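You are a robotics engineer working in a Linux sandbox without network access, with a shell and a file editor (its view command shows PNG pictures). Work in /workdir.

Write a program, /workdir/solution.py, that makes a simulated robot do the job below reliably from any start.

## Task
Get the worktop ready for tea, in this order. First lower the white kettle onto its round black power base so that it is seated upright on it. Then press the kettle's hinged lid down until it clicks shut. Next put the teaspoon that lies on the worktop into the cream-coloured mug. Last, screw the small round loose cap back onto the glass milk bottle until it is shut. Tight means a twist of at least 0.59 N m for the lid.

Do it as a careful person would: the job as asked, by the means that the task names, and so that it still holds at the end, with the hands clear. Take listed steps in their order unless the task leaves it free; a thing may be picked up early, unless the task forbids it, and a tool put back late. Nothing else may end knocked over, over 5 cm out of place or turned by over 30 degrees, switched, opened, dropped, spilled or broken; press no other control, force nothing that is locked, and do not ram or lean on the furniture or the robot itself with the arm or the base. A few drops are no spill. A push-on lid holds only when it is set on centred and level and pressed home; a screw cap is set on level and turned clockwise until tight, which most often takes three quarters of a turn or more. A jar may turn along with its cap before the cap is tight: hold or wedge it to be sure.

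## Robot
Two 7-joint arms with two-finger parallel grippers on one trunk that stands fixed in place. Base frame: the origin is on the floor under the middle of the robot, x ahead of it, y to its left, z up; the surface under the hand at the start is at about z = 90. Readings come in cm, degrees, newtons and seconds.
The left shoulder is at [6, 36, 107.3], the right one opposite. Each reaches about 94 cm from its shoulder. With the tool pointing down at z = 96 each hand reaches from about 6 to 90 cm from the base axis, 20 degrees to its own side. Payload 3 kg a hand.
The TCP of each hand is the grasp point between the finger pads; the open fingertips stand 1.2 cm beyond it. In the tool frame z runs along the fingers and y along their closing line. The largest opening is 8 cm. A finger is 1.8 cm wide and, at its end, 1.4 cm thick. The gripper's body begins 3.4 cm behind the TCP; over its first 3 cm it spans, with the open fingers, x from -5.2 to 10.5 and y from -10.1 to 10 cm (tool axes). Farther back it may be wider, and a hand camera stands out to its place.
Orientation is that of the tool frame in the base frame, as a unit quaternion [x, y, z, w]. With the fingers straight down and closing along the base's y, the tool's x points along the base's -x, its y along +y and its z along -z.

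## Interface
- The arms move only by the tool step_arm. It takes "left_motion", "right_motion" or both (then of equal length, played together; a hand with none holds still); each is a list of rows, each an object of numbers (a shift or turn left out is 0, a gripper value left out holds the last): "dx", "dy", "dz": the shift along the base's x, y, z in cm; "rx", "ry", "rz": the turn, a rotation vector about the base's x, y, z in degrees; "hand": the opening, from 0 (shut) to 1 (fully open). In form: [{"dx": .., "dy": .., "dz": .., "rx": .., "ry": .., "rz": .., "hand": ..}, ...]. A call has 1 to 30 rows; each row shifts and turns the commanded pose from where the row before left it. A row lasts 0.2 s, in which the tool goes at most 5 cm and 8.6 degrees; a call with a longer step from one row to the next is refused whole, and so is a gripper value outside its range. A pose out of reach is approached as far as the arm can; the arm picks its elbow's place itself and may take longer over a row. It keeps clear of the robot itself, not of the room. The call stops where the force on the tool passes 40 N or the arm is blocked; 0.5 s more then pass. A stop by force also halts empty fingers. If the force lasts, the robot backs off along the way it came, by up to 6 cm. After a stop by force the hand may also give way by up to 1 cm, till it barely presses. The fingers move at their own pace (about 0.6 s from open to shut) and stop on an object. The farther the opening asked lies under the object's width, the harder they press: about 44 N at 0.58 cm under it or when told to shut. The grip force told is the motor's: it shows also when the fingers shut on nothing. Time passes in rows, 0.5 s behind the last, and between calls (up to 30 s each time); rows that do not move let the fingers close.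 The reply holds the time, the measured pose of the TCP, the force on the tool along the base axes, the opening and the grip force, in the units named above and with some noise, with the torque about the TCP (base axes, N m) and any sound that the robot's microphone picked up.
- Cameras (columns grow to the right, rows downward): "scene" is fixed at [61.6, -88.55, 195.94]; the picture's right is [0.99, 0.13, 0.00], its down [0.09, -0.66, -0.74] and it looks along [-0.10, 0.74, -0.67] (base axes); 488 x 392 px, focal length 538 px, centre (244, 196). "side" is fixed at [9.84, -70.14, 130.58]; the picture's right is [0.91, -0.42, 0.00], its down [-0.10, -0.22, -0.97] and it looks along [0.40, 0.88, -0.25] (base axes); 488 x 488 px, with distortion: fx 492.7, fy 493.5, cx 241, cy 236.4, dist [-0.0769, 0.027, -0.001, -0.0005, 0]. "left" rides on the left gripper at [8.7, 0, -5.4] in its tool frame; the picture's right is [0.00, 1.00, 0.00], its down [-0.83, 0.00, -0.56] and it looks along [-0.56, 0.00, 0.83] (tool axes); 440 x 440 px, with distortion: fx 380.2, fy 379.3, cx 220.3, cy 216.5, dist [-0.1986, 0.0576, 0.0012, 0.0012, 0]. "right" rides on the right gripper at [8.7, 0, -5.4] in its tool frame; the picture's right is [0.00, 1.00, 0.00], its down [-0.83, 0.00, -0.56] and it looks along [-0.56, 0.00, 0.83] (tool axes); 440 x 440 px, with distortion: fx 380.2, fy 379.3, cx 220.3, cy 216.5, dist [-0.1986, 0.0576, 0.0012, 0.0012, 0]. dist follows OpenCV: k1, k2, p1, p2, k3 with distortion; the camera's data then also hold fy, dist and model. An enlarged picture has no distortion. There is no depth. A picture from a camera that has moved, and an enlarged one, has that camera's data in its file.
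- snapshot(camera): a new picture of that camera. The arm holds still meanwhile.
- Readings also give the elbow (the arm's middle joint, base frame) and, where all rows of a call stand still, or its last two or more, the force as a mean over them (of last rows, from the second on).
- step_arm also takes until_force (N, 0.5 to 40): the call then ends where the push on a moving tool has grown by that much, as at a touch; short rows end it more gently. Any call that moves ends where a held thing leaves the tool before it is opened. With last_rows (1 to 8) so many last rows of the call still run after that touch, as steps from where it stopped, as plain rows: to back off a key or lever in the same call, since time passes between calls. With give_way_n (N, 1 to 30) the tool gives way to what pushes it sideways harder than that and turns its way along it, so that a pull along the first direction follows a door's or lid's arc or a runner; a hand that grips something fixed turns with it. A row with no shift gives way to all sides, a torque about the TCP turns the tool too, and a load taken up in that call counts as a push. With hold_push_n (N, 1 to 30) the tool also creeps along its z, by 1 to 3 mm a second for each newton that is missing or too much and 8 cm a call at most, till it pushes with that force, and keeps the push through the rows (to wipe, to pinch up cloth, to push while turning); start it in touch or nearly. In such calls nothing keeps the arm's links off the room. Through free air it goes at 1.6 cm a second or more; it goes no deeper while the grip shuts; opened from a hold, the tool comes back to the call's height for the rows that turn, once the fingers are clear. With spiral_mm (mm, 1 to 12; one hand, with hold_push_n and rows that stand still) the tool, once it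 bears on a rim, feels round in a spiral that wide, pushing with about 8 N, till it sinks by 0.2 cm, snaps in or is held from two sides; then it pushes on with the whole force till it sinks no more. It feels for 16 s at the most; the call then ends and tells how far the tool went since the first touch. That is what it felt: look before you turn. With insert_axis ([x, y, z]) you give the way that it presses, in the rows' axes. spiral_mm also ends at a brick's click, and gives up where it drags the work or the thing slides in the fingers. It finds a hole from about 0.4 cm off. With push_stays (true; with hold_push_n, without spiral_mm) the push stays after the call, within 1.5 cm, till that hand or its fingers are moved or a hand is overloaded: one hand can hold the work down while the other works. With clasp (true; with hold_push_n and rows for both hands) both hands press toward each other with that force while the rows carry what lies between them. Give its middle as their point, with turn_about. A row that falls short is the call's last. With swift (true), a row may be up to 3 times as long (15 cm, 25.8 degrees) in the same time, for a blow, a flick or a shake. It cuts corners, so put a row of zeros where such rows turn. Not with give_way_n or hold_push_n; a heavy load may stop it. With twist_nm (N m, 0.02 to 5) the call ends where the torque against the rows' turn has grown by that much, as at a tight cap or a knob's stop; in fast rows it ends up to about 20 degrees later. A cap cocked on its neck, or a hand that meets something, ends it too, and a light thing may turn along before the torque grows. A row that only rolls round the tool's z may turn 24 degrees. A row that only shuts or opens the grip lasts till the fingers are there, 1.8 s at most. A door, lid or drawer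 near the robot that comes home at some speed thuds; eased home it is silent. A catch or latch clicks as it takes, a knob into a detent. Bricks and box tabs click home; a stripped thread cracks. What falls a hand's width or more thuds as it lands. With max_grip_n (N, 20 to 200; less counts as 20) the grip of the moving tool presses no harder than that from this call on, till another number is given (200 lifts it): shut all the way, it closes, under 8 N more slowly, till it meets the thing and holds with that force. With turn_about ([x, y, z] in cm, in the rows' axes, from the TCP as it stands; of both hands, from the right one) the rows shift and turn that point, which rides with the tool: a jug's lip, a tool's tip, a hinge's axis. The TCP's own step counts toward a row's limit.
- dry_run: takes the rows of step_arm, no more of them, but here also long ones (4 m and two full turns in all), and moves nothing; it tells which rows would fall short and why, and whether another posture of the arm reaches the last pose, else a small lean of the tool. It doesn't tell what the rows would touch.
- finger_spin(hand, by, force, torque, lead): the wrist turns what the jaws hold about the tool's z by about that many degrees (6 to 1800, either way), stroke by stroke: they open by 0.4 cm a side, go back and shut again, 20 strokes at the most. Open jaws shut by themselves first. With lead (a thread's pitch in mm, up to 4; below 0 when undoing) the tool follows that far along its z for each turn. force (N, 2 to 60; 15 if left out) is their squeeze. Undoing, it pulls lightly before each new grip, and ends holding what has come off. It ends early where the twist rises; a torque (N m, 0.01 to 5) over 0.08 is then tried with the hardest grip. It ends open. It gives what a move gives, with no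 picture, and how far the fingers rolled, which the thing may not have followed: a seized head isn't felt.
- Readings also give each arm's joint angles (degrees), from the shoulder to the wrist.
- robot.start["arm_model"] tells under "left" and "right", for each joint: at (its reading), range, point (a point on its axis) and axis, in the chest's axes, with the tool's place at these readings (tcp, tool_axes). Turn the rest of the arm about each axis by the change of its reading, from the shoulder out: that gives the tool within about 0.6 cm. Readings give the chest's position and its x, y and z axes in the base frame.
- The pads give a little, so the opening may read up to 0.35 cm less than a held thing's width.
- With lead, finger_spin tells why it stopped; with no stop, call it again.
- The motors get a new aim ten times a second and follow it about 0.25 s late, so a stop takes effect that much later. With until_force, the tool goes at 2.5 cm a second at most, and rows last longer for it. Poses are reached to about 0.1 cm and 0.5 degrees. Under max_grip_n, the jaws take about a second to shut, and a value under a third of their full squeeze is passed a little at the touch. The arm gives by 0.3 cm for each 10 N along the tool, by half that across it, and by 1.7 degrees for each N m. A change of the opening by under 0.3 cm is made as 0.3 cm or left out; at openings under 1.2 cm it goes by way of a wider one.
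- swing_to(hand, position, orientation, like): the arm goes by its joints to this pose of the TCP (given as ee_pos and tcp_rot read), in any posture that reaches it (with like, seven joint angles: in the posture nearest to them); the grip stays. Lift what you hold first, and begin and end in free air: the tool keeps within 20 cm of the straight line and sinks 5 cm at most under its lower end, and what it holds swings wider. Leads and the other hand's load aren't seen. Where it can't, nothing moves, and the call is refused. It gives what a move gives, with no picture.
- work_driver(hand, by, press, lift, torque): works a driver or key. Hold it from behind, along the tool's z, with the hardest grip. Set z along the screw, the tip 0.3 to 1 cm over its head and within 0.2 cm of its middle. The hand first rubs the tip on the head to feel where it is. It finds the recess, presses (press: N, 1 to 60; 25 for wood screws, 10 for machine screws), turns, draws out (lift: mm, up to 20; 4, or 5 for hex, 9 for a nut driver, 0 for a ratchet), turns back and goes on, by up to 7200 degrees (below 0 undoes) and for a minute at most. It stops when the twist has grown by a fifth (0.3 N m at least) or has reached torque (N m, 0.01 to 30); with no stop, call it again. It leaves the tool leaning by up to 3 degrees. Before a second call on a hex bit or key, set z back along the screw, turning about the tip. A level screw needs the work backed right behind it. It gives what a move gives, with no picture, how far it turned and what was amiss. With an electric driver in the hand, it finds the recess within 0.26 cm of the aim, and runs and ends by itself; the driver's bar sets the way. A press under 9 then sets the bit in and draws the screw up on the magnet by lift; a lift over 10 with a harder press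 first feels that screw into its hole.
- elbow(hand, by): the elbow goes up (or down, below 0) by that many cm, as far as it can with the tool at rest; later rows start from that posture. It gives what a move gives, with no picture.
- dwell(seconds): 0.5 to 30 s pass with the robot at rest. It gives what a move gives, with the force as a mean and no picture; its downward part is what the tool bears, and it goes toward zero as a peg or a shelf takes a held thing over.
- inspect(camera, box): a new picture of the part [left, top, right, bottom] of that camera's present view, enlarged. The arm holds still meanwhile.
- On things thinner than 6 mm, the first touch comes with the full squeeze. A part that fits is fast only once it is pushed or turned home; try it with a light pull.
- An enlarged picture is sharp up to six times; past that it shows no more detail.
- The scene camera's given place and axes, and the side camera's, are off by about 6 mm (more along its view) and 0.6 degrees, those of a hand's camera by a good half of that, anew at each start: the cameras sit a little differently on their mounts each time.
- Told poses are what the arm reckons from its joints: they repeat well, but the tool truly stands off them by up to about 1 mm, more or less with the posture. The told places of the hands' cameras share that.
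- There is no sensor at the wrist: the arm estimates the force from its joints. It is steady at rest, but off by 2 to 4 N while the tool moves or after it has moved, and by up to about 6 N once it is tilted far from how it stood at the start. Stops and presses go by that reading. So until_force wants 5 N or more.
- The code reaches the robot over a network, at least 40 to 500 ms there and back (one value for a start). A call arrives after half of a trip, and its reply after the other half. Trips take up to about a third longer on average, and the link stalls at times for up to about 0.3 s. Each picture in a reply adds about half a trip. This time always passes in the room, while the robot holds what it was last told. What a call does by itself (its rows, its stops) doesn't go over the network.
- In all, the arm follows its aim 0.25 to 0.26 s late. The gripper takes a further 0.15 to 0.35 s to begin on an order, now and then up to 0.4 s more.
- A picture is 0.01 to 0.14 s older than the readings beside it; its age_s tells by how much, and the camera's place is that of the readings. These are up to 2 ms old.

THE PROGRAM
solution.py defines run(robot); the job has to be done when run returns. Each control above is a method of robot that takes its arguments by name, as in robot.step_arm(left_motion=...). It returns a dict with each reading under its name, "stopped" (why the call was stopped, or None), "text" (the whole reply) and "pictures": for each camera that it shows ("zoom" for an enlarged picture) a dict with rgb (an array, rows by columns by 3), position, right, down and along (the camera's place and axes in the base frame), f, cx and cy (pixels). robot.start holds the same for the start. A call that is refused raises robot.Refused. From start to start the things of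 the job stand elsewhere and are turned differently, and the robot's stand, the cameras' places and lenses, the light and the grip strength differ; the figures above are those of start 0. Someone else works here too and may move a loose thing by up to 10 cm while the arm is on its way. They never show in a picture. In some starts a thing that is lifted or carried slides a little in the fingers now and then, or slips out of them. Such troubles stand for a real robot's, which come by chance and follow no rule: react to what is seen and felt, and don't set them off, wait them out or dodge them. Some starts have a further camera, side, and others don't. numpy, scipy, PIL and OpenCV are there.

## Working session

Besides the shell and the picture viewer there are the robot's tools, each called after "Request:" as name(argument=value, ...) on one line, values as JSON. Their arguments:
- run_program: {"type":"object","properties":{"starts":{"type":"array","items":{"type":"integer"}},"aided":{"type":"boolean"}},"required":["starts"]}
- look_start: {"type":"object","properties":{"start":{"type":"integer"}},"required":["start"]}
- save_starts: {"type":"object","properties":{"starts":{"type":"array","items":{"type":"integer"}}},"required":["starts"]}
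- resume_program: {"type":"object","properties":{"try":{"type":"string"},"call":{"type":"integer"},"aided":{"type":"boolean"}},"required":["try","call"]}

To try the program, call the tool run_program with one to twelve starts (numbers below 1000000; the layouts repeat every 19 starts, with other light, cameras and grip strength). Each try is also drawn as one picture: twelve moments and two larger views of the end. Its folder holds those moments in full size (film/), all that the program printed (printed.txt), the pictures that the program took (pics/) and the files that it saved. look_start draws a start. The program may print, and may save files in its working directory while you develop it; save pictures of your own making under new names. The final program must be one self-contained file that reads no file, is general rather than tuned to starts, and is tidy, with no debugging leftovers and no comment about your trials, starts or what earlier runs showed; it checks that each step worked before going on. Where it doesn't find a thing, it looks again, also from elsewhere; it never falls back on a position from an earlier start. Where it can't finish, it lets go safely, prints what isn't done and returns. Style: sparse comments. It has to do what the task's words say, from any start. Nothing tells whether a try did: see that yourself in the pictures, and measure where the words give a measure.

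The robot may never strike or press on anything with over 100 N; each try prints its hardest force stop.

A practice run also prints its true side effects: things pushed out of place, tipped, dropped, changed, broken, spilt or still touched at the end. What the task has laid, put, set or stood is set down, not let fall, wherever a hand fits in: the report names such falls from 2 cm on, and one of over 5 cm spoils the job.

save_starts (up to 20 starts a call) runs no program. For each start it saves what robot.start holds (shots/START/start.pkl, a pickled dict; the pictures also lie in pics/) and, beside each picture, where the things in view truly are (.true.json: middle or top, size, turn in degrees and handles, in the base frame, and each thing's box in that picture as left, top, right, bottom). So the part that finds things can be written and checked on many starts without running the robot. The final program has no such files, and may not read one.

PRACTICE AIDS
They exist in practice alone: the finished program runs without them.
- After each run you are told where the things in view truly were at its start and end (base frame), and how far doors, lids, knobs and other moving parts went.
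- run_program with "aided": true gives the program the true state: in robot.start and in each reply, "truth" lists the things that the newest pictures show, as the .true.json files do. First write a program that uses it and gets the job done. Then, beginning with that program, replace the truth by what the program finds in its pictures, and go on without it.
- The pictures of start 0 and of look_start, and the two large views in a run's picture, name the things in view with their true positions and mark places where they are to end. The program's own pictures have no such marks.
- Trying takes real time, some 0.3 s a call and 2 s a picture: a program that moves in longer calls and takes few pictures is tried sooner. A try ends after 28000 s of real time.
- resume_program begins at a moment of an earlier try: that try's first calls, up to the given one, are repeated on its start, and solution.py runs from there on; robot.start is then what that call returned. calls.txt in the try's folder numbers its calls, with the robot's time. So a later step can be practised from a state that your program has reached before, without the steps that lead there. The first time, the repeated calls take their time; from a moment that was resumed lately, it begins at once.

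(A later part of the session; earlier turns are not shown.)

```bash
cd /workdir && cat src/a_head.py src/c_rig.py src/d_picture.py
```

```text
"""Tea things: seat the kettle, shut its lid, put the teaspoon in the mug, cap the milk bottle.

Lengths are in cm, angles in degrees, forces in N. Poses are 4 x 4 matrices in the robot's base
frame, and most helpers take whole batches of them.
"""
import itertools
from collections import namedtuple
from contextlib import contextmanager, suppress

import cv2
import numpy as np
from numpy.linalg import inv
from scipy import ndimage
from scipy.spatial import KDTree
from scipy.spatial.transform import Rotation

TOP = 90.0
AHEAD, LEFT, UP = np.eye(3)
HANDS = ("left", "right")
RNG = np.random.default_rng(1)


class Trouble(Exception):
    """A step did not go as planned."""


# ---------------------------------------------------------------- geometry

def norm(v):
    return np.sqrt(np.einsum("...i,...i", v, v))


def unit(v):
    v = np.asarray(v, float)
    return v / np.maximum(norm(v), 1e-9)[..., None]


def xyz(x, y, z):
    return np.stack(np.broadcast_arrays(x, y, z), -1).astype(float)


def heading(angle):
    return xyz(np.cos(np.radians(angle)), np.sin(np.radians(angle)), 0)


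def bearing(v):
    return np.degrees(np.arctan2(v[..., 1], v[..., 0]))


def wrap(angle):
    return (angle + 180.0) % 360.0 - 180.0


def level(v, z=0.0):
    return xyz(v[..., 0], v[..., 1], z)


def spin(vector):
    """Rotation matrix of a rotation vector."""
    angle = np.radians(norm(vector))[..., None, None]
    cross = np.cross(np.eye(3), unit(vector)[..., None, :])
    return np.eye(3) + np.sin(angle) * cross + (1 - np.cos(angle)) * (cross @ cross)


def turn(axis, angle):
    return spin(np.asarray(angle, float)[..., None] * axis)


def turn_between(a, b):
    """Rotation vector that takes the orientation of pose a to that of pose b."""
    m = b[..., :3, :3] @ np.swapaxes(a[..., :3, :3], -1, -2)
    sine = xyz(m[..., 2, 1] - m[..., 1, 2], m[..., 0, 2] - m[..., 2, 0], m[..., 1, 0] - m[..., 0, 1])
    return unit(sine) * np.degrees(np.arctan2(norm(sine), np.einsum("...ii", m) - 1))[..., None]


def frame(position=(0, 0, 0), axes=np.eye(3)):
    T = np.zeros(np.broadcast_shapes(np.shape(position)[:-1], axes.shape[:-2]) + (4, 4))
    T[..., :3, :3], T[..., :3, 3], T[..., 3, 3] = axes, position, 1
    return T


def upright(position, yaw=0.0):
    return frame(position, turn(UP, yaw))


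def place(T):
    return T[..., :3, 3]


def yaw_of(T):
    return bearing(T[..., :3, 0])


def apply(T, points):
    """Points (..., n, 3) or one point, taken out of the frames T."""
    points = np.asarray(points, float)
    moved = points @ np.swapaxes(T[..., :3, :3], -1, -2)
    return moved + (place(T) if points.ndim == 1 else place(T)[..., None, :])


def shifted(T, by):
    return frame(place(T) + by, T[..., :3, :3])


def lifted(T, height):
    return shifted(T, xyz(0, 0, height))


def backed(T, distance):
    return shifted(T, -np.asarray(distance)[..., None] * T[..., :3, 2])


def tool_pose(position, azimuth, lean=0.0, roll=0.0):
    """Fingers lean from straight down toward the azimuth; at roll 0 the camera is on the underside."""
    return frame(position, turn(UP, azimuth) @ turn(LEFT, 180 - np.asarray(lean)) @ turn(UP, roll))


def blend(a, b, count):
    """Poses (..., count, 4, 4) on the straight way from a, which is left out, to b."""
    part = np.arange(1, count + 1)[:, None] / count
    return frame(place(a)[..., None, :] + part * (place(b) - place(a))[..., None, :],
                 spin(part * turn_between(a, b)[..., None, :]) @ a[..., None, :3, :3])


def chain(first, *legs):
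    """A path from the first pose through legs (pose, count of steps)."""
    parts = [first[..., None, :, :]]
    for goal, count in legs:
        parts.append(blend(parts[-1][..., -1, :, :], goal, count))
    batch = np.broadcast_shapes(*(part.shape[:-3] for part in parts))
    return np.concatenate([np.broadcast_to(part, batch + part.shape[-3:]) for part in parts], -3)


def resample(path, step, angle, ease=0):
    """Poses along a path, at most step and angle apart, with some slower ones at either end."""
    shifts, turns = np.diff(place(path), axis=0), turn_between(path[:-1], path[1:])
    marks = np.r_[0, np.cumsum(np.maximum(norm(shifts) / step, norm(turns) / angle) + 1e-6)]
    rows = np.arange(int(np.ceil(marks[-1])) + ease)
    speed = np.minimum(np.minimum(rows + 1, len(rows) - rows), ease + 1)
    at = np.interp(np.cumsum(speed) / speed.sum() * marks[-1], marks, np.arange(len(marks)))
    leg = np.minimum(at.astype(int), len(shifts) - 1)
    part = (at - leg)[:, None]
    return frame(place(path)[leg] + part * shifts[leg], spin(part * turns[leg]) @ path[leg, :3, :3])


def spacing(a, b):
    """Distances between all points of a and all points of b."""
    square = (a * a).sum(-1)[..., None] + (b * b).sum(-1)[..., None, :] - 2 * a @ np.swapaxes(b, -1, -2)
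    return np.sqrt(np.maximum(square, 0))


def polyline(corners, step):
    """Evenly spread points along a line through the corners; further columns are interpolated too."""
    corners = np.array(corners, float)
    marks = np.r_[0, np.cumsum(norm(np.diff(corners[:, :3], axis=0)))]
    at = np.linspace(0, marks[-1], int(marks[-1] / step) + 2)
    return np.stack([np.interp(at, marks, column) for column in corners.T], -1)


def draw(low, high, count):
    return RNG.uniform(low, high, count)


# ---------------------------------------------------------------- the robot

def partner(hand):
    return HANDS[1 - HANDS.index(hand)]


class Rig:
    """The robot's controls, in poses and postures."""
    clicks = 0

    def __init__(self, robot):
        self.robot, self.read, self.arms, self.mounts = robot, dict(robot.start), {}, {}
        for hand in HANDS:
            data = self.read["pictures"][hand]
            self.arms[hand] = Arm(self.read["arm_model"][hand], np.array(self.read["chest position"]), hand == "left")
            self.mounts[hand] = true_mount(data, inv(self.pose(hand)) @ camera_pose(data), self.opening(hand))

    def call(self, name, **arguments):
        try:
            reply = getattr(self.robot, name)(**arguments)
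        except self.robot.Refused as refusal:
            raise Trouble(f"{name} was refused: {refusal}") from refusal
        self.read.update(reply)
        self.clicks += "click" in str(reply.get("heard"))
        return reply

    def pose(self, hand):
        return frame(self.read[hand + "_ee_pos"], Rotation.from_quat(self.read[hand + "_tcp_rot"]).as_matrix())

    def joints(self, hand):
        return np.array(self.read[hand + "_joint angles"], float)

    def opening(self, hand):
        return self.read[hand + "_gripper_width"]

    def weight(self, hand):
        return -self.read[hand + "_force"][2]

    def twist(self, hand):
        return self.read[hand + "_wrist_torque"][2]

    def snapshot(self, hand):
        self.call("dwell", seconds=0.5)
        tool = self.pose(hand)
        picture = Picture(self.call("snapshot", camera=hand)["pictures"][hand], tool @ self.mounts[hand])
        for side in (-1, 1):
            picture.blank(apply(tool, (FINGER_HULL + [0, self.opening(hand) / 2, 0]) * [1, side, 1]))
        return picture

    def rows(self, hand, rows, **options):
        return self.call("step_arm", **{hand + "_motion": rows}, **options)

    def grip(self, hand, opening):
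        self.rows(hand, [{"hand": opening / 8}, {}, {}], max_grip_n=200)

    def glide(self, hand, path, step=3.0, angle=7.0, ease=0, **options):
        """Takes the tool along a path of poses; tells why it was stopped, if it was."""
        def rows_for(poses, slow):
            return np.concatenate([poses[:1], resample(poses, step, angle, slow)])

        path = rows_for(np.concatenate([self.pose(hand)[None], path.reshape(-1, 4, 4)]), 0)
        marks = np.linspace(0, len(path) - 1, -(-len(path) // (28 - ease)) + 1).astype(int)
        for a, b in itertools.pairwise(marks):
            poses = rows_for(path[a:b + 1], ease)
            changes = np.c_[np.diff(place(poses), axis=0), turn_between(poses[:-1], poses[1:])].round(4)
            rows = [dict(zip(("dx", "dy", "dz", "rx", "ry", "rz"), row)) for row in changes.tolist()]
            stopped = self.rows(hand, rows, **options)["stopped"]
            if stopped:
                return stopped
        return None

    def move(self, hand, path, *pace, **options):
        stopped = self.glide(hand, path, *pace, **options)
        if stopped or norm(place(self.pose(hand)) - place(path.reshape(-1, 4, 4)[-1])) > 1.5:
            raise Trouble(f"the {hand} hand did not get where it should: {stopped}")

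    def roll(self, hand, angle, pace, **options):
        """Turns the tool about the upright through its TCP, and gives way a little to a push from the side."""
        tool, push = self.pose(hand), level(np.array(self.read[hand + "_force"]))
        axes = turn(UP, np.linspace(0, angle, 9)[1:]) @ tool[:3, :3]
        self.move(hand, frame(place(tool) + 0.008 * push, axes), 1.0, pace, **options)

    def travel(self, hand, route):
        """Follows a route of postures in swings that each keep near their straight line."""
        arm = self.arms[hand]

        def straight(tips):
            return (norm(tips - np.linspace(tips[0], tips[-1], len(tips))).max() < 9
                    and tips[:, 2].min() > tips[[0, -1], 2].min() - 3)

        for a, b in itertools.pairwise(route):
            for count in itertools.count(int(np.abs(b - a).max() // 100) + 1):
                q = np.linspace(a, b, 8 * count + 1)
                if all(straight(place(arm.pose(q[8 * k:8 * k + 9]))) for k in range(count)):
                    break
            for stop, goal in zip(q[8::8], arm.pose(q[8::8])):
                reply = self.call("swing_to", hand=hand, position=place(goal).tolist(), like=stop.tolist(),
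                                  orientation=Rotation.from_matrix(goal[:3, :3]).as_quat().tolist())
                meant, reached = arm.balls(np.array([stop, self.joints(hand)]), HAND_BALLS)[0]
                if reply["stopped"] or norm(reached - meant).max() > 6:
                    raise Trouble(f"the {hand} arm left its way: {reply['stopped']}")


# ---------------------------------------------------------------- pictures

# Edges of a finger pad, as pairs of ends in the tool frame, with y counted from the pad's face.
PAD_EDGES = np.array([
    ((0.90, -0.045, 1.00), (0.90, 0.945, 1.02)), ((0.89, 1.003, 0.90), (0.89, 1.007, -0.51)),
    ((0.82, 0.909, -0.51), (-0.85, 0.901, -0.51)), ((-0.86, 0.888, -0.52), (-0.85, 0.092, -0.50)),
    ((-0.87, 0.060, -0.50), (-0.87, 0.048, 0.12)), ((-0.49, -0.111, 0.48), (0.01, -0.293, 0.54))])
FINGER_HULL = np.array([(x, y, z) for x in (-1.1, 1.1)
                        for y, z in ((-0.4, 1.2), (1.7, 1.2), (-0.4, -0.6), (1.3, -3), (3.2, -3))])


def sample(image, pixels):
    """Bilinear values of an image at pixels (..., 2)."""
    flat = pixels.reshape(-1, 2).astype(np.float32)
    padded = np.resize(flat, (len(flat) // 512 + 1, 512, 2))
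    values = cv2.remap(image, padded, None, cv2.INTER_LINEAR, borderMode=cv2.BORDER_REPLICATE)
    return values.reshape((-1,) + image.shape[2:])[:len(flat)].reshape(pixels.shape[:-1] + image.shape[2:])


def blur(image, sigma):
    return cv2.GaussianBlur(image, (0, 0), sigma)


def tensor(tones, sigma):
    """Squared gradients (xx, xy, yy) of an image without its soft shading, summed over the colours."""
    smooth = blur(tones[..., :3], sigma) - blur(tones[..., :3], 3 * sigma)
    gx, gy = (cv2.Scharr(smooth, cv2.CV_32F, *order, scale=sigma / 32) for order in ((1, 0), (0, 1)))
    return np.stack([(gx * gx).sum(-1), (gx * gy).sum(-1), (gy * gy).sum(-1)], -1)


def lattice(*steps, count=2):
    """Offsets on a regular grid; a step of zero leaves that axis out."""
    return np.array(list(itertools.product(*(np.arange(-count, count + 1) * s if s else [0.0] for s in steps))))


class Picture:
    """A picture with its camera's pose; its tones are log brightness, redness, blueness and roughness."""

    def __init__(self, data, pose):
        self.pose, self.eye = pose, place(pose)
        self.focal = np.array([data["f"], data.get("fy", data["f"])])
        self.centre = np.array([data["cx"], data["cy"]])
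        self.lens = data.get("dist", [0.0] * 5)
        red, green, blue = np.log(np.moveaxis(data["rgb"], -1, 0).astype(np.float32) + 12)
        tones = np.stack([(red + 2 * green + blue) / 4, red - green, blue - (red + green) / 2], -1)
        energy = tensor(tones, 1.0)[..., ::2].sum(-1)
        self.tones = np.dstack([tones, blur(energy / (energy + 0.016 ** 2), 1.0)])
        self.usable = np.pad(np.ones(np.array(red.shape) - 6, np.float32), 3)
        self.tensors = {}

    def pixels(self, points):
        local = (points - self.eye) @ self.pose[:3, :3]
        depth = np.maximum(local[..., 2], 0.01)
        x, y = local[..., 0] / depth, local[..., 1] / depth
        k1, k2, p1, p2, k3 = self.lens
        r2 = np.minimum(x * x + y * y, 1.5)
        gain = 1 + r2 * (k1 + r2 * (k2 + r2 * k3))
        bent = np.stack([x * gain + 2 * p1 * x * y + p2 * (r2 + 2 * x * x),
                         y * gain + 2 * p2 * x * y + p1 * (r2 + 2 * y * y)], -1)
        return np.clip(bent * self.focal + self.centre, -999, 1999)

    def scale(self, point):
        """Pixels to a centimetre at a point."""
        return self.focal[0] / norm(point - self.eye)

    def blank(self, corners):
        cv2.fillConvexPoly(self.usable, cv2.convexHull(self.pixels(corners).astype(np.int32)), 0)

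    def colours(self, points):
        """Tones at points, and which of the points are in view."""
        pixels = self.pixels(points)
        return sample(self.tones, pixels), sample(self.usable, pixels)

    def edges(self, points, tangents, width):
        """Squared gradient across and along curves at their points, and which points are in view."""
        sigma = min((0.9, 1.4, 2.2, 3.5, 5.5), key=lambda s: abs(s - width))
        if sigma not in self.tensors:
            self.tensors[sigma] = tensor(self.tones, sigma)
        pixels = self.pixels(points)
        u, v = np.moveaxis(unit(self.pixels(points + 0.05 * tangents) - pixels), -1, 0)
        xx, xy, yy = np.moveaxis(sample(self.tensors[sigma], pixels), -1, 0)
        along = np.maximum(xx * u * u + 2 * xy * u * v + yy * v * v, 0)
        return np.maximum(xx + yy - along, 0), along, sample(self.usable, pixels)

    def strength(self, poses, points, tangents, width):
        """How strong the edges are under curves set at each of the poses; made to be climbed."""
        across, _, seen = self.edges(apply(poses, points), tangents @ np.swapaxes(poses[..., :3, :3], -1, -2), width)
        return (np.log1p(across / 0.012 ** 2) * seen).sum(-1), seen.sum(-1)


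def camera_pose(data):
    axes = np.array([data["right"], data["down"], data["along"]]).T
    return frame(data["position"], Rotation.from_matrix(axes).as_matrix())


def true_mount(data, mount, opening):
    """Where a hand's camera really sits on the tool, from the finger pads in its picture."""
    ends = PAD_EDGES + [0, opening / 2, 0]
    ends = np.concatenate([ends, ends * [1, -1, 1]])
    lines = [polyline(pair, 0.12)[1:-1] for pair in ends]
    points = np.vstack(lines)
    tangents = np.vstack([np.tile(unit(b - a), (len(line), 1)) for (a, b), line in zip(ends, lines)])
    for step, count in ((0.13, 6), (0.06, 2), (0.03, 2), (0.012, 2)):
        offsets = lattice(step, step, 1.7 * step, 5 * step * (count == 2), count=count)
        trials = mount @ upright(offsets[:, :3], offsets[:, 3])
        total, seen = Picture(data, mount).strength(mount @ inv(trials), points, tangents, 25 * step + 0.6)
        mount = trials[np.argmax(total / (seen + 10))]
    return mount


class Chart:
    """Level sections through the room as the pictures show them, on a grid around a pose."""

    def __init__(self, pictures, pose, extents, density):
        self.pictures, self.pose, self.density = pictures, pose, density
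        self.x, self.y = np.meshgrid(*(np.arange(-extent, extent, 1 / density) for extent in extents))
        self.sections = {}

    def section(self, height):
        """Edge directions (cosine and sine of twice the normal's angle) summed over the pictures, and their count."""
        if height not in self.sections:
            points, total = apply(self.pose, xyz(self.x, self.y, height)), 0
            for picture in self.pictures:
                tones, seen = picture.colours(points)
                xx, xy, yy = np.moveaxis(tensor(tones, 1.0), -1, 0)
                energy = xx + yy + 0.015 ** 2
                total = total + np.array([xx - yy, 2 * xy, energy]) / energy * cv2.erode(seen, np.ones((5, 5)))
            self.sections[height] = total
        return self.sections[height]
```

```bash
cd /workdir && cat src/e_things.py src/f_find.py src/g_kitchen.py
```

```text
# ---------------------------------------------------------------- what the things look like

ALL, NEAR, FAR = (0, 1), (1, 0), (-1, 0)


def arc(radius, z, facing=ALL, start=0, stop=360):
    """Rows (point, tangent, normal) of a level ring; it shows where the normal faces the eye."""
    radial = heading(np.arange(start, stop, np.clip(25 / radius, 5, 10)))
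    return np.c_[radius * radial + z * UP, np.cross(UP, radial), facing[0] * radial + facing[1] * UP]


def stroke(corners, step=0.5):
    points = polyline(corners, step)
    return np.c_[points, unit(np.gradient(points, axis=0)), np.zeros_like(points)]


def disc(radius, z, centre=(0, 0)):
    return np.vstack([[*centre, z] + r * radius * heading(np.arange(0, 360, step)) for r, step in ((0.5, 60), (1, 30))])


class Outline:
    """Fixed curves, and the contours of round walls (radius, z) and of tubes (x, y, z, radius)."""

    def __init__(self, curves, walls=(), tubes=()):
        self.curves = np.vstack(curves)
        self.walls = [stroke([(r, 0, z) for r, z in wall], 0.6) for wall in walls]
        self.tubes = [polyline(tube, 0.6) for tube in tubes]

    def trace(self, eye):
        """Points and tangents of the edges that an eye at this place sees."""
        points, tangents, normals = np.split(self.curves, 3, 1)
        shown = ((eye - points) * normals).sum(-1) >= 0
        parts = [(points[shown], tangents[shown])]
        for wall, side in itertools.product(self.walls, (-1, 1)):
            radius, z, slope = wall[:, 0], wall[:, 2], wall[:, 3] / wall[:, 5]
            cosine = (radius + slope * (eye[2] - z)) / norm(eye[:2])
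            radial = heading(bearing(eye) + side * np.degrees(np.arccos(cosine.clip(-1, 1))))
            shown = np.abs(cosine) < 0.95
            parts.append((level(radius[:, None] * radial, z)[shown], unit(slope[:, None] * radial + UP)[shown]))
        for tube, side in itertools.product(self.tubes, (-1, 1)):
            along, sight = unit(np.gradient(tube[:, :3], axis=0)), unit(tube[:, :3] - eye)
            across = np.cross(along, sight)
            shown = norm(across) > 0.45
            parts.append(((tube[:, :3] + side * tube[:, 3:] * unit(across))[shown], along[shown]))
        return [np.vstack(column) for column in zip(*parts)]


# A mark says how the tones at some points differ from the worktop's: their weighted sum should lie
# nearer to the second of its levels than to the first.
Mark = namedtuple("Mark", "points weights levels")
DARK, BLUE, RED, YELLOW, ROUGH = (-1, 0, 0, 0), (0, -0.5, 1, 0), (0, 1, 0, 0), (0, -1.2, -1.5, 0), (0, 0, 0, 1)
BUSY, PLAIN = (ROUGH, (0.1, 0.5)), (ROUGH, (0.6, 0.2))

# A kind of thing, in a frame at the middle of its foot. Its keys are level curves to search for.
Kind = namedtuple("Kind", "solid outline keys marks turns")


def lid_frame(angle):
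    """The kettle lid's frame, at the middle of its underside, when it stands open by the angle."""
    return frame(HINGE, turn(LEFT, angle)) @ frame(-level(HINGE))


def kettle_kind(lid_angle):
    handle = [(7.0, 17.85), (9.5, 18.1), (11.55, 17.3), (12.35, 15.7), (12.55, 7.6), (11.2, 4.8), (8.4, 3.9)]
    handle = [(x, 0, z, 1.15) for x, z in handle]
    lid, is_open = lid_frame(lid_angle), lid_angle > 45
    plate = apply(lid, np.vstack([disc(5.0, 0.3), disc(2.0, 0.5), [KNOB - 0.8 * UP]]))
    switch = [(*(r * heading(-60))[:2], 2.3, 1.5) for r in (9.3, 11.3)]
    solid = Solid(cylinders=[(0, 0, 7.9, 0, 6), (0, 0, 7.4, 6, 12), (0, 0, 6.8, 12, 19.7)],
                  balls=[*polyline(handle, 1.6), *np.c_[plate, np.full(len(plate), 1.3)], *switch, (-6.8, 0, 18.6, 1.3)])
    brim = arc(5.85, 0.1, (0, 0), 20, 340)
    curves = [np.c_[apply(lid, brim[:, :3]), brim[:, 3:6] @ lid[:3, :3].T, brim[:, 6:]], arc(7.87, 1.9, (1, 0.09))]
    curves += [arc(5.85, 19.5, ALL, 25, 140), arc(5.85, 19.5, ALL, 220, 335)] * is_open
    marks = [Mark(points, DARK, (0.25, 0.8)) for points in (polyline(handle, 1.0)[1:-1, :3], apply(lid, disc(4.5, 0.3)))]
    outline = Outline(curves, [[(7.75, 2), (7.15, 8), (6.1, 18.5)]], [handle])
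    return Kind(solid, outline, [arc(5.85, 19.5 if is_open else 20.0)], marks, True)


def mug_kind(with_spoon):
    handle = [(x, 0, z, 0.65) for x, z in ((4.3, 7.8), (5.7, 7.9), (6.8, 6.9), (7.0, 4.6), (4.3, 2.1))]
    spoon_room = [(*point, 0.45) for r, z in ((4.5, 11), (5.2, 13.5)) for point in arc(r, z)[::4, :3]]
    solid = Solid(cylinders=[(0, 0, 4.0, 0, 9.6)],
                  balls=[*polyline(handle, 1.2) + [0, 0, 0, 0.3], *spoon_room * with_spoon])
    outline = Outline([arc(3.9, 9.4), arc(3.55, 9.4), arc(3.8, 0.2, NEAR)], [[(3.9, 0.8), (3.9, 9)]], [handle])
    marks = [Mark(disc(3.0, 8.5), YELLOW, (0.04, 0.12)), Mark(polyline(handle, 0.5)[2:-3, :3], YELLOW, (0, 0.06))]
    return Kind(solid, outline, [arc(3.7, 9.5)], marks, True)


def bottle_kind(capped):
    solid = Solid(cylinders=[(0, 0, 3.6, 0, 10), (0, 0, 3.0, 10, 14), (0, 0, 2.3, 14, 19.2)])
    top = [arc(2.1, 19.15), arc(1.6, 19.05), arc(2.15, 18.0, NEAR)] if capped else [arc(1.8, 18.7), arc(1.9, 17.25)]
    wall = [(3.6, 0.8), (3.62, 8.3), (3.25, 10.5), (2.62, 13), (1.9, 16.5)]
    marks = [Mark(disc(1.8, 11), (0.2, -0.5, 1, 0), (-0.02, 0.04)), Mark(arc(1.9, 18.3)[:, :3], *BUSY)]
    return Kind(solid, Outline([*top, arc(2.6, 13), arc(3.5, 0.15, NEAR)], [wall]), [arc(1.9, 18.2)], marks, False)


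def cap_kind():
    marks = [Mark(disc(1.9, 1.1), BLUE, (0, 0.08)), Mark(disc(1.9, 1.1), *BUSY), Mark(arc(3.8, 0)[:, :3], *PLAIN)]
    outline = Outline([arc(2.1, 1.1), arc(1.6, 1.05), arc(2.17, 0.02, NEAR)])
    return Kind(Solid(cylinders=[(0, 0, 2.2, 0, 1.2)]), outline, [arc(2.15, 0.8)], marks, False)


def spoon_kind():
    half = np.array([(-6.95, 0.15, 0.15), (-6.3, 0.42, 0.25), (-3, 0.3, 0.65), (0, 0.2, 1.05), (1.9, 0.15, 1.2)])
    handle = np.vstack([stroke(half * [1, side, 1], 0.45) for side in (-1, 1)])
    normals, radii = heading(np.arange(5, 360, 10)), np.array([2.15, 1.45, 0])
    bowl = np.c_[[4.8, 0, 0.9] + radii * unit(radii * normals), np.cross(UP, normals), 0 * normals]
    solid = Solid(balls=[(x, 0, 0.7, 0.7) for x in range(-6, 3)] + [(4.5, 0, 0.7, 1.5), (6, 0, 0.7, 1.1)])
    flanks = [[(-8.5, 0, 0), (-7, 1.8 * s, 0), (1, 1.8 * s, 0), (4.5, 3 * s, 0), (8.5, 0, 0)] for s in (-1, 1)]
    marks = [Mark(disc(1.1, 0.7, (4.8, 0)), *BUSY), Mark(handle[:, :3] * [1, 0, 1], *BUSY),
             Mark(np.vstack([polyline(flank, 1.0) for flank in flanks]), *PLAIN)]
    return Kind(solid, Outline([handle, bowl]), [handle, bowl], marks, True)


def slab_kind(x, y, radius, height, blueness):
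    """A thing with a rounded oblong top, whose corners have their centres at x and y."""
    corners = np.array([(x, y, height), (-x, y, height), (-x, -y, height), (x, -y, height)])
    rim = np.vstack([corner + radius * heading(np.linspace(0, 90, 6) + 90 * k) for k, corner in enumerate(corners)])
    rim = stroke(np.vstack([rim, rim[:1]]), 1.0)
    solid = Solid([[(-x - a, x + a), (-y - b, y + b), (0, height + 0.3)] for a, b in ((radius, 0), (0, radius))],
                  [(*corner[:2], radius, 0, height + 0.3) for corner in corners])
    return Kind(solid, Outline([rim]), [rim], [Mark(rim[::3, :3] * [0.92, 0.92, 1], BLUE, blueness)], False)


HINGE, KNOB = np.array([6.2, 0, 19.9]), np.array([-1.3, 0, 2.7])
SPOON_GRIP, SPOON_TIP = np.array([-3.6, 0, 0.58]), np.array([7.0, 0, 1.0])
SPOON_BOWL = np.vstack([stroke([(x, side * y, z) for x, y, z in (
    (1.6, 0.17, 1.2), (2.3, 0.3, 1.12), (2.75, 0.62, 1.0), (3.4, 1.15, 0.9), (4.4, 1.45, 0.85), (5.5, 1.35, 0.9),
    (6.5, 0.85, 1.0), (6.95, 0.15, 1.0))], 0.15) for side in (-1, 1)])
SPOON_KEEL = stroke([(x, 0, z) for x, z in (
    (1.6, 1.12), (2.1, 1.0), (2.45, 0.65), (2.9, 0.33), (3.6, 0.08), (4.6, 0), (5.7, 0.15), (6.95, 0.95))], 0.06)
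KINDS = {
    "basin": slab_kind(8.5, 10.2, 8.0, 14.2, (0.25, 0.75)),
    "scale": slab_kind(8.9, 6.3, 2.2, 1.7, (0.03, 0.09)),
    "timer": Kind(Solid(cylinders=[(0, 0, 3.3, 0, 6.2)]), Outline([arc(3.1, 5.3)]), [arc(3.1, 5.3)],
                  [Mark(disc(2.2, 5.9), RED, (0.25, 0.75))], False),
    "kettle": kettle_kind(82),
    "base": Kind(Solid(cylinders=[(0, 0, 9.1, 0, 2.4)]), Outline([arc(8.95, 2.25), arc(7.9, 1.65), arc(9.0, 0.1, NEAR)]),
                 [arc(9.0, 1.8)], [Mark(disc(7.0, 1.7), DARK, (0.3, 0.9))], False),
    "mug": mug_kind(False),
    "bottle": bottle_kind(False),
    "cap": cap_kind(),
    "spoon": spoon_kind(),
}

# The room's frame lies on the worktop in the corner, with x toward the back wall and y toward the left one.
DEPTH = 72.6
FURNITURE = Solid([
    [(0, 50), (-300, 50), (-90, 200)], [(-300, 50), (0, 50), (-90, 200)],           # walls
    [(-33, 0), (-170, -55), (52, 200)], [(-29, 0), (-170, -55), (50, 200)],         # cupboard and its light
    [(-38, 0), (-170, -86), (56, 200)], [(-21, 0), (-62, 0), (58, 200)],            # its handles, shelf
    [(-10, 0), (-62, 0), (41, 200)], [(-3.5, 0), (-38.5, -34.5), (12, 21)],         # brackets, plug
    [(-22, 0), (-80, -46), (0, 17)], [(-52, 0), (-170, -110), (0, 16)]])            # crockery, draining rack
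WORKTOP = Solid([[(-DEPTH - 1, 0), (-300, 0), (-90, 0.5)], [(-300, 0), (-300, 0), (-90, -8)]])
BRINK = Solid([[(-300, -DEPTH), (-300, 0), (-90, 200)]])
OVER_BASIN = Solid([[(-16, 16), (-18, 18), (0, 200)]])
ROOM_EDGES = Outline([stroke(ends, 2.0) for ends in (
    [(-DEPTH, -105, 0), (-DEPTH, 0, 0), (-1, 0, 0)], [(-0.5, -50, 0), (-0.5, 0, 0)], [(0, -50, 0.9), (0, 0, 0.9)],
    [(0, 0, 1), (0, 0, 35)])])


# ---------------------------------------------------------------- finding things

STAY = 0.04


def agreements(picture, poses, points, tangents, width):
    """How well the picture's edges run along curves set at the poses, point by point, and which points are in view."""
    across, along, seen = picture.edges(apply(poses, points), tangents @ np.swapaxes(poses[..., :3, :3], -1, -2), width)
    return ((across - 3 * along) / (across + 3 * along + 0.012 ** 2)).clip(-0.3), seen


def alignment(picture, poses, points, tangents, width):
    agreement, seen = agreements(picture, poses, points, tangents, width)
    return (agreement * seen).sum(-1), seen.sum(-1)


def in_sight(points, eye, placed, depth=0.5):
    """Which points are not hidden from the eye by the solids."""
    steps = np.minimum(np.r_[1:10:1.0, 10:45:1.8][:, None, None], norm(eye - points)[:, None])
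    return distance_to(placed, points + steps * unit(eye - points)).min(0) > -depth


def traced(picture, outline, pose, placed):
    points, tangents = outline.trace(apply(inv(pose), picture.eye))
    shown = in_sight(apply(pose, points), picture.eye, placed) if placed else slice(None)
    return points[shown], tangents[shown]


def settle(pictures, outline, pose, placed, reach, arm=0.0):
    """Slides an outline over its level until it fits; with a lever arm it may turn as well."""
    first = pose
    for step in reach / 2.0 ** np.arange(1, 6):
        offsets = lattice(step, step, arm and np.degrees(step / arm))
        trials, score = pose @ upright(level(offsets), offsets[:, 2]), np.full(len(offsets), 1e-3)
        for picture in pictures:
            total, seen = picture.strength(trials, *traced(picture, outline, pose, placed),
                                           step * picture.scale(place(pose)))
            score += total / (seen + 5) * seen.mean()
        strayed = np.hypot(norm(place(trials) - place(first)), arm * np.radians(norm(turn_between(first, trials))))
        pose = trials[np.argmax(np.log(score) - STAY * (strayed / reach) ** 2)]
    return pose


def find_room(pictures):
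    """The room's frame, from the worktop's front edge, the dark strip at its back and the left wall's foot."""
    angles, backs = np.meshgrid(np.arange(-70, 70.1, 1.0), np.arange(80, 150, 0.7))
    poses = upright(TOP * UP, angles.ravel()) @ frame(xyz(backs.ravel(), 0, 0))
    y = np.arange(-50, 50, 3.0)
    score = 0
    for picture in pictures:
        score += 0.6 * alignment(picture, poses, xyz(-DEPTH - 0.3, y, 0), np.tile(LEFT, (len(y), 1)), 2.2)[0]
        (top, a), (strip, _), (wall, b) = (picture.colours(apply(poses, xyz(x, y, z)))
                                           for x, z in ((-2.5, 0), (-0.3, 0.4), (0, 2.8)))
        score += 3 * (np.clip((np.minimum(top, wall) - strip)[..., 0] / 0.5 - 0.6, 0, 1) * a * b).sum(-1)
    poses = poses[np.argmax(score)] @ frame(xyz(0, np.arange(45, 110, 0.4), 0))
    corner = stroke([(-DEPTH, 0, 0), (0, 0, 0), (0, 0, 40)], 2.0)
    score = sum(alignment(picture, poses, corner[:, :3], corner[:, 3:6], 1.4)[0] for picture in pictures)
    return poses[np.argmax(score)]


def worktop_tone(picture, room):
    tones, seen = picture.colours(apply(room, lattice(3, 5, 0, count=11) + [-37, -56, 0]))
    tones = tones[seen > 0.9] if (seen > 0.9).sum() > 5 else picture.tones[::9, ::9].reshape(-1, 4)
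    return np.median(tones[tones[:, 0] >= np.percentile(tones[:, 0], 30)], 0) * [1, 1, 1, 0]


def marked(pictures, marks, poses, room):
    """How well the pictures show all the marks at each of the poses, up to 1."""
    grounds, result = [worktop_tone(picture, room) for picture in pictures], 1.0
    for points, weights, (bad, good) in marks:
        total, count = 0, 0
        for picture, ground in zip(pictures, grounds):
            tones, seen = picture.colours(apply(poses, points))
            shown = np.clip(((tones - ground) @ weights - bad) / (good - bad), 0, 1)
            total, count = total + (shown * seen).sum(-1), count + seen.sum(-1)
        result = result * np.minimum(1, 0.15 + (total + 0.5) / (count + 1))
    return result


def response(chart, key, yaw):
    """How well the chart's edges follow a key curve that is turned by yaw, for each of its places."""
    half = int(norm(key[:, :2]).max() * chart.density) + 3
    cells = np.round(key[:, :3] @ turn(UP, yaw).T * chart.density).astype(int) + half
    kernel = np.zeros((2 * half + 1, 2 * half + 1, 3), np.float32)
    np.add.at(kernel, (cells[:, 1], cells[:, 0]), level(-heading(2 * (bearing(key[:, 3:6]) + yaw)), 1) / len(cells))
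    cosine, sine, views = (cv2.filter2D(image, -1, blur(kernel[..., k], 0.8), borderType=cv2.BORDER_CONSTANT)
                           for k, image in enumerate(chart.section(float(key[:, 2].mean().round(1)))))
    return (cosine + sine) / (views + 0.6)


def candidates(chart, kind):
    """Poses at which all the kind's keys fit the chart better than nearby, and how well."""
    best, best_yaw = np.full(chart.x.shape, -1.0), np.zeros(chart.x.shape)
    for yaw in np.arange(0, 360, 4 if len(kind.keys) > 1 else 360):
        score = np.min([response(chart, key, yaw) for key in kind.keys], 0)
        best_yaw[score > best] = yaw
        best = np.maximum(best, score)
    cells = np.nonzero((best == ndimage.maximum_filter(best, 7)) & (best > 0.03))
    return chart.pose @ upright(xyz(chart.x[cells], chart.y[cells], 0), best_yaw[cells]), best[cells]


def likeness(pictures, kind, pose, others):
    """How well the edges in the pictures follow the kind's outline at the pose, up to 1."""
    total, count = 0, 0
    for picture in pictures:
        edges = traced(picture, kind.outline, pose, others + [(pose, kind.solid)])
        agreement, seen = alignment(picture, pose, *edges, 0.08 * picture.scale(apply(pose, kind.keys[0][0, :3])))
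        total, count = total + agreement, count + seen
    return total / (count + 12)


def best_turn(pictures, kind, pose, room):
    poses = pose @ upright((0, 0, 0), np.arange(0, 360, 8.0))
    pictures = [picture for picture in pictures if picture.colours(apply(pose, kind.keys[0][:, :3]))[1].any()]
    score = 60.0 * len(pictures) * marked(pictures, kind.marks, poses, room) + np.zeros(len(poses))
    for picture, (k, trial) in itertools.product(pictures, enumerate(poses)):
        edges = traced(picture, kind.outline, trial, [(trial, kind.solid)])
        total, seen = alignment(picture, trial, *edges, 0.3 * picture.scale(place(pose)))
        score[k] += total - 0.25 * seen
    return poses[np.argmax(score)]


def fit(pictures, kind, pose, others):
    return settle(pictures, kind.outline, pose, others + [(pose, kind.solid)], 0.8, 7.0 * kind.turns)


def find(chart, kind, room, others):
    """The likeliest pose of a kind of thing on the worktop, and how sure it is, up to 1."""
    pictures, (poses, scores) = chart.pictures, candidates(chart, kind)
    spots = place(inv(room) @ poses)
    free = (spots[:, 0] > -DEPTH) & (distance_to([(room, FURNITURE), *others], place(poses) + 0.8 * UP) > 0)
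    poses, scores, found = poses[free], scores[free], [(None, 0.0)]
    if not len(poses):
        return found[0]
    free_turn = kind.turns and len(kind.keys) == 1
    trials = poses[:, None] @ upright((0, 0, 0), np.arange(0, 360, 15 if free_turn else 360))
    scores = scores * marked(pictures, kind.marks, trials, room).max(1)
    for k in np.argsort(-scores)[:4]:
        if scores[k] > 0.5 * scores.max():
            pose = fit(pictures, kind, best_turn(pictures, kind, poses[k], room) if free_turn else poses[k], others)
            found.append((pose, likeness(pictures, kind, pose, others) * marked(pictures, kind.marks, pose, room)))
    return max(found, key=lambda pair: pair[1])


def spoon_in_hand(picture, tool, held, rolled):
    """The tool's pose in the frame of a spoon that may have swivelled and slid in the pads, and how sure that is."""
    pitches, slides = (grid.ravel() for grid in np.meshgrid(np.arange(-10, 90, 2.0), np.arange(-0.4, 2.1, 0.2)))
    helds, scores = frame(xyz(-slides, 0, 0)) @ held @ frame(axes=turn(LEFT, pitches)), []
    curves = np.vstack([SPOON_BOWL] + [SPOON_KEEL] * rolled)
    for roll in (-90, 90) if rolled else (0,):
        lying = frame(SPOON_GRIP, turn(AHEAD, roll) @ turn(LEFT, 7 * rolled)) @ frame(-SPOON_GRIP)
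        total, seen = alignment(picture, tool @ inv(helds) @ lying, curves[:, :3], curves[:, 3:6], 1.4)
        scores.append(total / (seen + 12))
    scores = np.max(scores, 0)
    return helds[np.argmax(scores - 0.01 * np.minimum(np.abs(pitches / 5) + np.abs(slides / 0.5), 4))], scores.max()


def spoon_in_mug(picture, mug):
    """How much the mug's light rim is darkened at some spot, as by a spoon that leans across it."""
    rings = lattice(0.15, 0.15, 0, count=3)[:, None] + 3.72 * heading(np.arange(0, 360, 2.0)) + 9.5 * UP
    rim = max(picture.colours(apply(mug, rings))[0][..., 0], key=np.mean)
    return (ndimage.grey_closing(rim, 15, mode="wrap") - rim).max()


# ---------------------------------------------------------------- going about in the kitchen

POST = (-13, 0, 7, 0, 165)
UNSEEN = Solid([[(-DEPTH - 6, 0), (-300, 0), (0, 33)]])
SURVEY = [(-56, -18, 0), (-18, -20, 0), (-58, -50, 0), (-36, -58, 0), (-58, -80, 0)]
SURE = 0.25


def varied(plans, count):
    """The best plans whose postures differ from each other."""
    chosen = []
    for plan in plans:
        if len(chosen) < count and all(norm(plan.posture - other.posture) > 30 for other in chosen):
            chosen.append(plan)
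    return chosen


class Kitchen:
    """What is known of the room and its things, and how the arms move and look about in it."""

    def __init__(self, rig):
        self.rig, self.kinds = rig, dict(KINDS)
        self.at, self.sights, self.waited, self.stowed = {}, {}, {}, set()
        pictures = [rig.snapshot(hand) for hand in HANDS]
        self.room = settle(pictures, ROOM_EDGES, find_room(pictures), [], 2.4, 60)

    def note(self, name, pose, pictures=()):
        """Notes where a thing is, and the close pictures that show it there."""
        self.at[name], self.sights[name] = pose, list(pictures)

    def placed(self, *without):
        return [(pose, self.kinds[name].solid) for name, pose in self.at.items() if name not in without]

    def fixed(self, *without):
        return [(self.room, FURNITURE)] + self.placed(*without)

    def on_worktop(self, poses, margin):
        return place(inv(self.room) @ poses)[..., 0] > margin - DEPTH

    def task(self, name):
        return Task(self.kinds[name].solid, self.at[name])

    def space(self, hand, *without, opening=None, posture=None, beside=None, extra=()):
        """Room for a hand, some things left out; by default for the arms and fingers as they stand."""
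        rig, other = self.rig, partner(hand)
        beside = rig.joints(other) if beside is None else beside
        centres, radii = rig.arms[other].balls(beside[None], np.vstack([HAND_BALLS, finger_balls(8)]))
        robot = Solid(cylinders=[POST], balls=np.c_[centres[0], radii + 0.5])
        return Space(rig.arms[hand], rig.joints(hand) if posture is None else posture,
                     [*self.fixed(*without), (np.eye(4), robot), *extra], (self.room, WORKTOP),
                     rig.opening(hand) if opening is None else opening)

    def hands_for(self, point):
        return sorted(HANDS, key=lambda hand: norm(self.rig.arms[hand].shoulder - point))

    def reach(self, hand, plans, space=None):
        """Takes the arm to the posture of the first plan to which there is a way; gives that plan."""
        space = space or self.space(hand)
        for plan in varied(plans, 5):
            route = space.route(plan.posture)
            if route:
                self.rig.travel(hand, route)
                self.waited[hand] = place(self.rig.pose(hand))[2]
                return plan
        raise Trouble(f"there is no free way for the {hand} arm")

    def park(self, *hands):
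        for hand in hands:
            postures = REST + np.outer([40, 25, 10, 0], np.eye(7)[0]) * (1 if hand == "left" else -1)
            best = postures[np.argmax(np.minimum(self.space(hand).clearance(postures), 5))]
            if np.abs(self.rig.joints(hand) - best).max() > 8:
                self.reach(hand, [Plan(0, best, 0)])

    def view(self, point, distance, extra=(), n=1000):
        """A picture of a point by the nearer hand, from a free place that is as high over it as may be."""
        hand = self.hands_for(point)[0]
        space = self.space(hand, extra=extra)
        pitch, stretch = draw(40, 85, n), draw(0.9, 1.5, n)
        axes = turn(UP, draw(0, 360, n)) @ turn(LEFT, 90 + pitch) @ turn(UP, draw(0, 360, n))
        eyes = backed(frame(point, axes), distance * stretch)
        sight = point + np.linspace(0.3, 1, 14)[:, None, None] * (place(eyes) - point)
        merit = (0.4 * np.minimum(distance_to(space.obstacles[:len(self.at) + 2], sight).min(0), 8)
                 + 0.06 * np.minimum(pitch, 72) - 4 * np.maximum(stretch, 1.1))
        tools = eyes @ inv(self.rig.mounts[hand])
        self.reach(hand, space.sift(tools[:, None], merit=merit, tries=n, need=2.5, thrift=0.02), space)
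        return self.rig.snapshot(hand)

    def survey(self):
        """Looks over the whole worktop from high up, and again from elsewhere for what is missing."""
        pictures, missing = [], [name for name in KINDS if name not in self.stowed]
        if self.at:
            self.park(*HANDS)
        for spread in (0, 6, 10):
            for point in apply(self.room, SURVEY + level(RNG.normal(0, spread, (len(SURVEY), 3)))):
                with suppress(Trouble):
                    pictures.append(self.view(point, 52, [(self.room, UNSEEN)]))
            if not pictures:
                raise Trouble("the worktop cannot be seen")
            self.room = settle(pictures, ROOM_EDGES, self.room, [], 1.6, 60)
            chart = Chart(pictures, self.room @ frame((-37, -58, 0)), (42, 62), 4)
            for name in list(missing):
                pose, score = find(chart, self.kinds[name], self.room, self.placed(*missing))
                if score > SURE:
                    self.note(name, pose)
                    missing.remove(name)
            if not missing:
                break
        self.park(*HANDS)

    def look_at(self, name, distance):
        if name not in self.at:
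            raise Trouble(f"the {name} is not to be found")
        spot, height = place(self.at[name]), self.kinds[name].keys[0][:, 2].mean()
        self.park(self.hands_for(spot + 0.5 * height * UP)[1])
        return self.view(spot + 0.5 * height * UP, distance + 0.8 * height)

    def locate(self, name):
        """Finds a thing anew from close by."""
        pictures = []
        for distance in (24, 32, 40):
            pictures.append(self.look_at(name, distance))
            chart = Chart(pictures, frame(place(self.at[name])), (20, 20), 5)
            pose, score = find(chart, self.kinds[name], self.room, self.placed(name))
            if score > SURE:
                return self.note(name, pose, pictures)
        raise Trouble(f"the {name} is no longer where it was")

    def confirm(self, name, picture):
        """Checks in a new picture that a thing still stands in its place, and measures it once more."""
        kind, others, pictures = self.kinds[name], self.placed(name), self.sights[name] + [picture]
        pose = fit(pictures, kind, self.at[name], others)
        if likeness([picture], kind, pose, others) < SURE:
            raise Trouble(f"the {name} is no longer where it was")
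        self.note(name, pose, pictures)
        return pose
```

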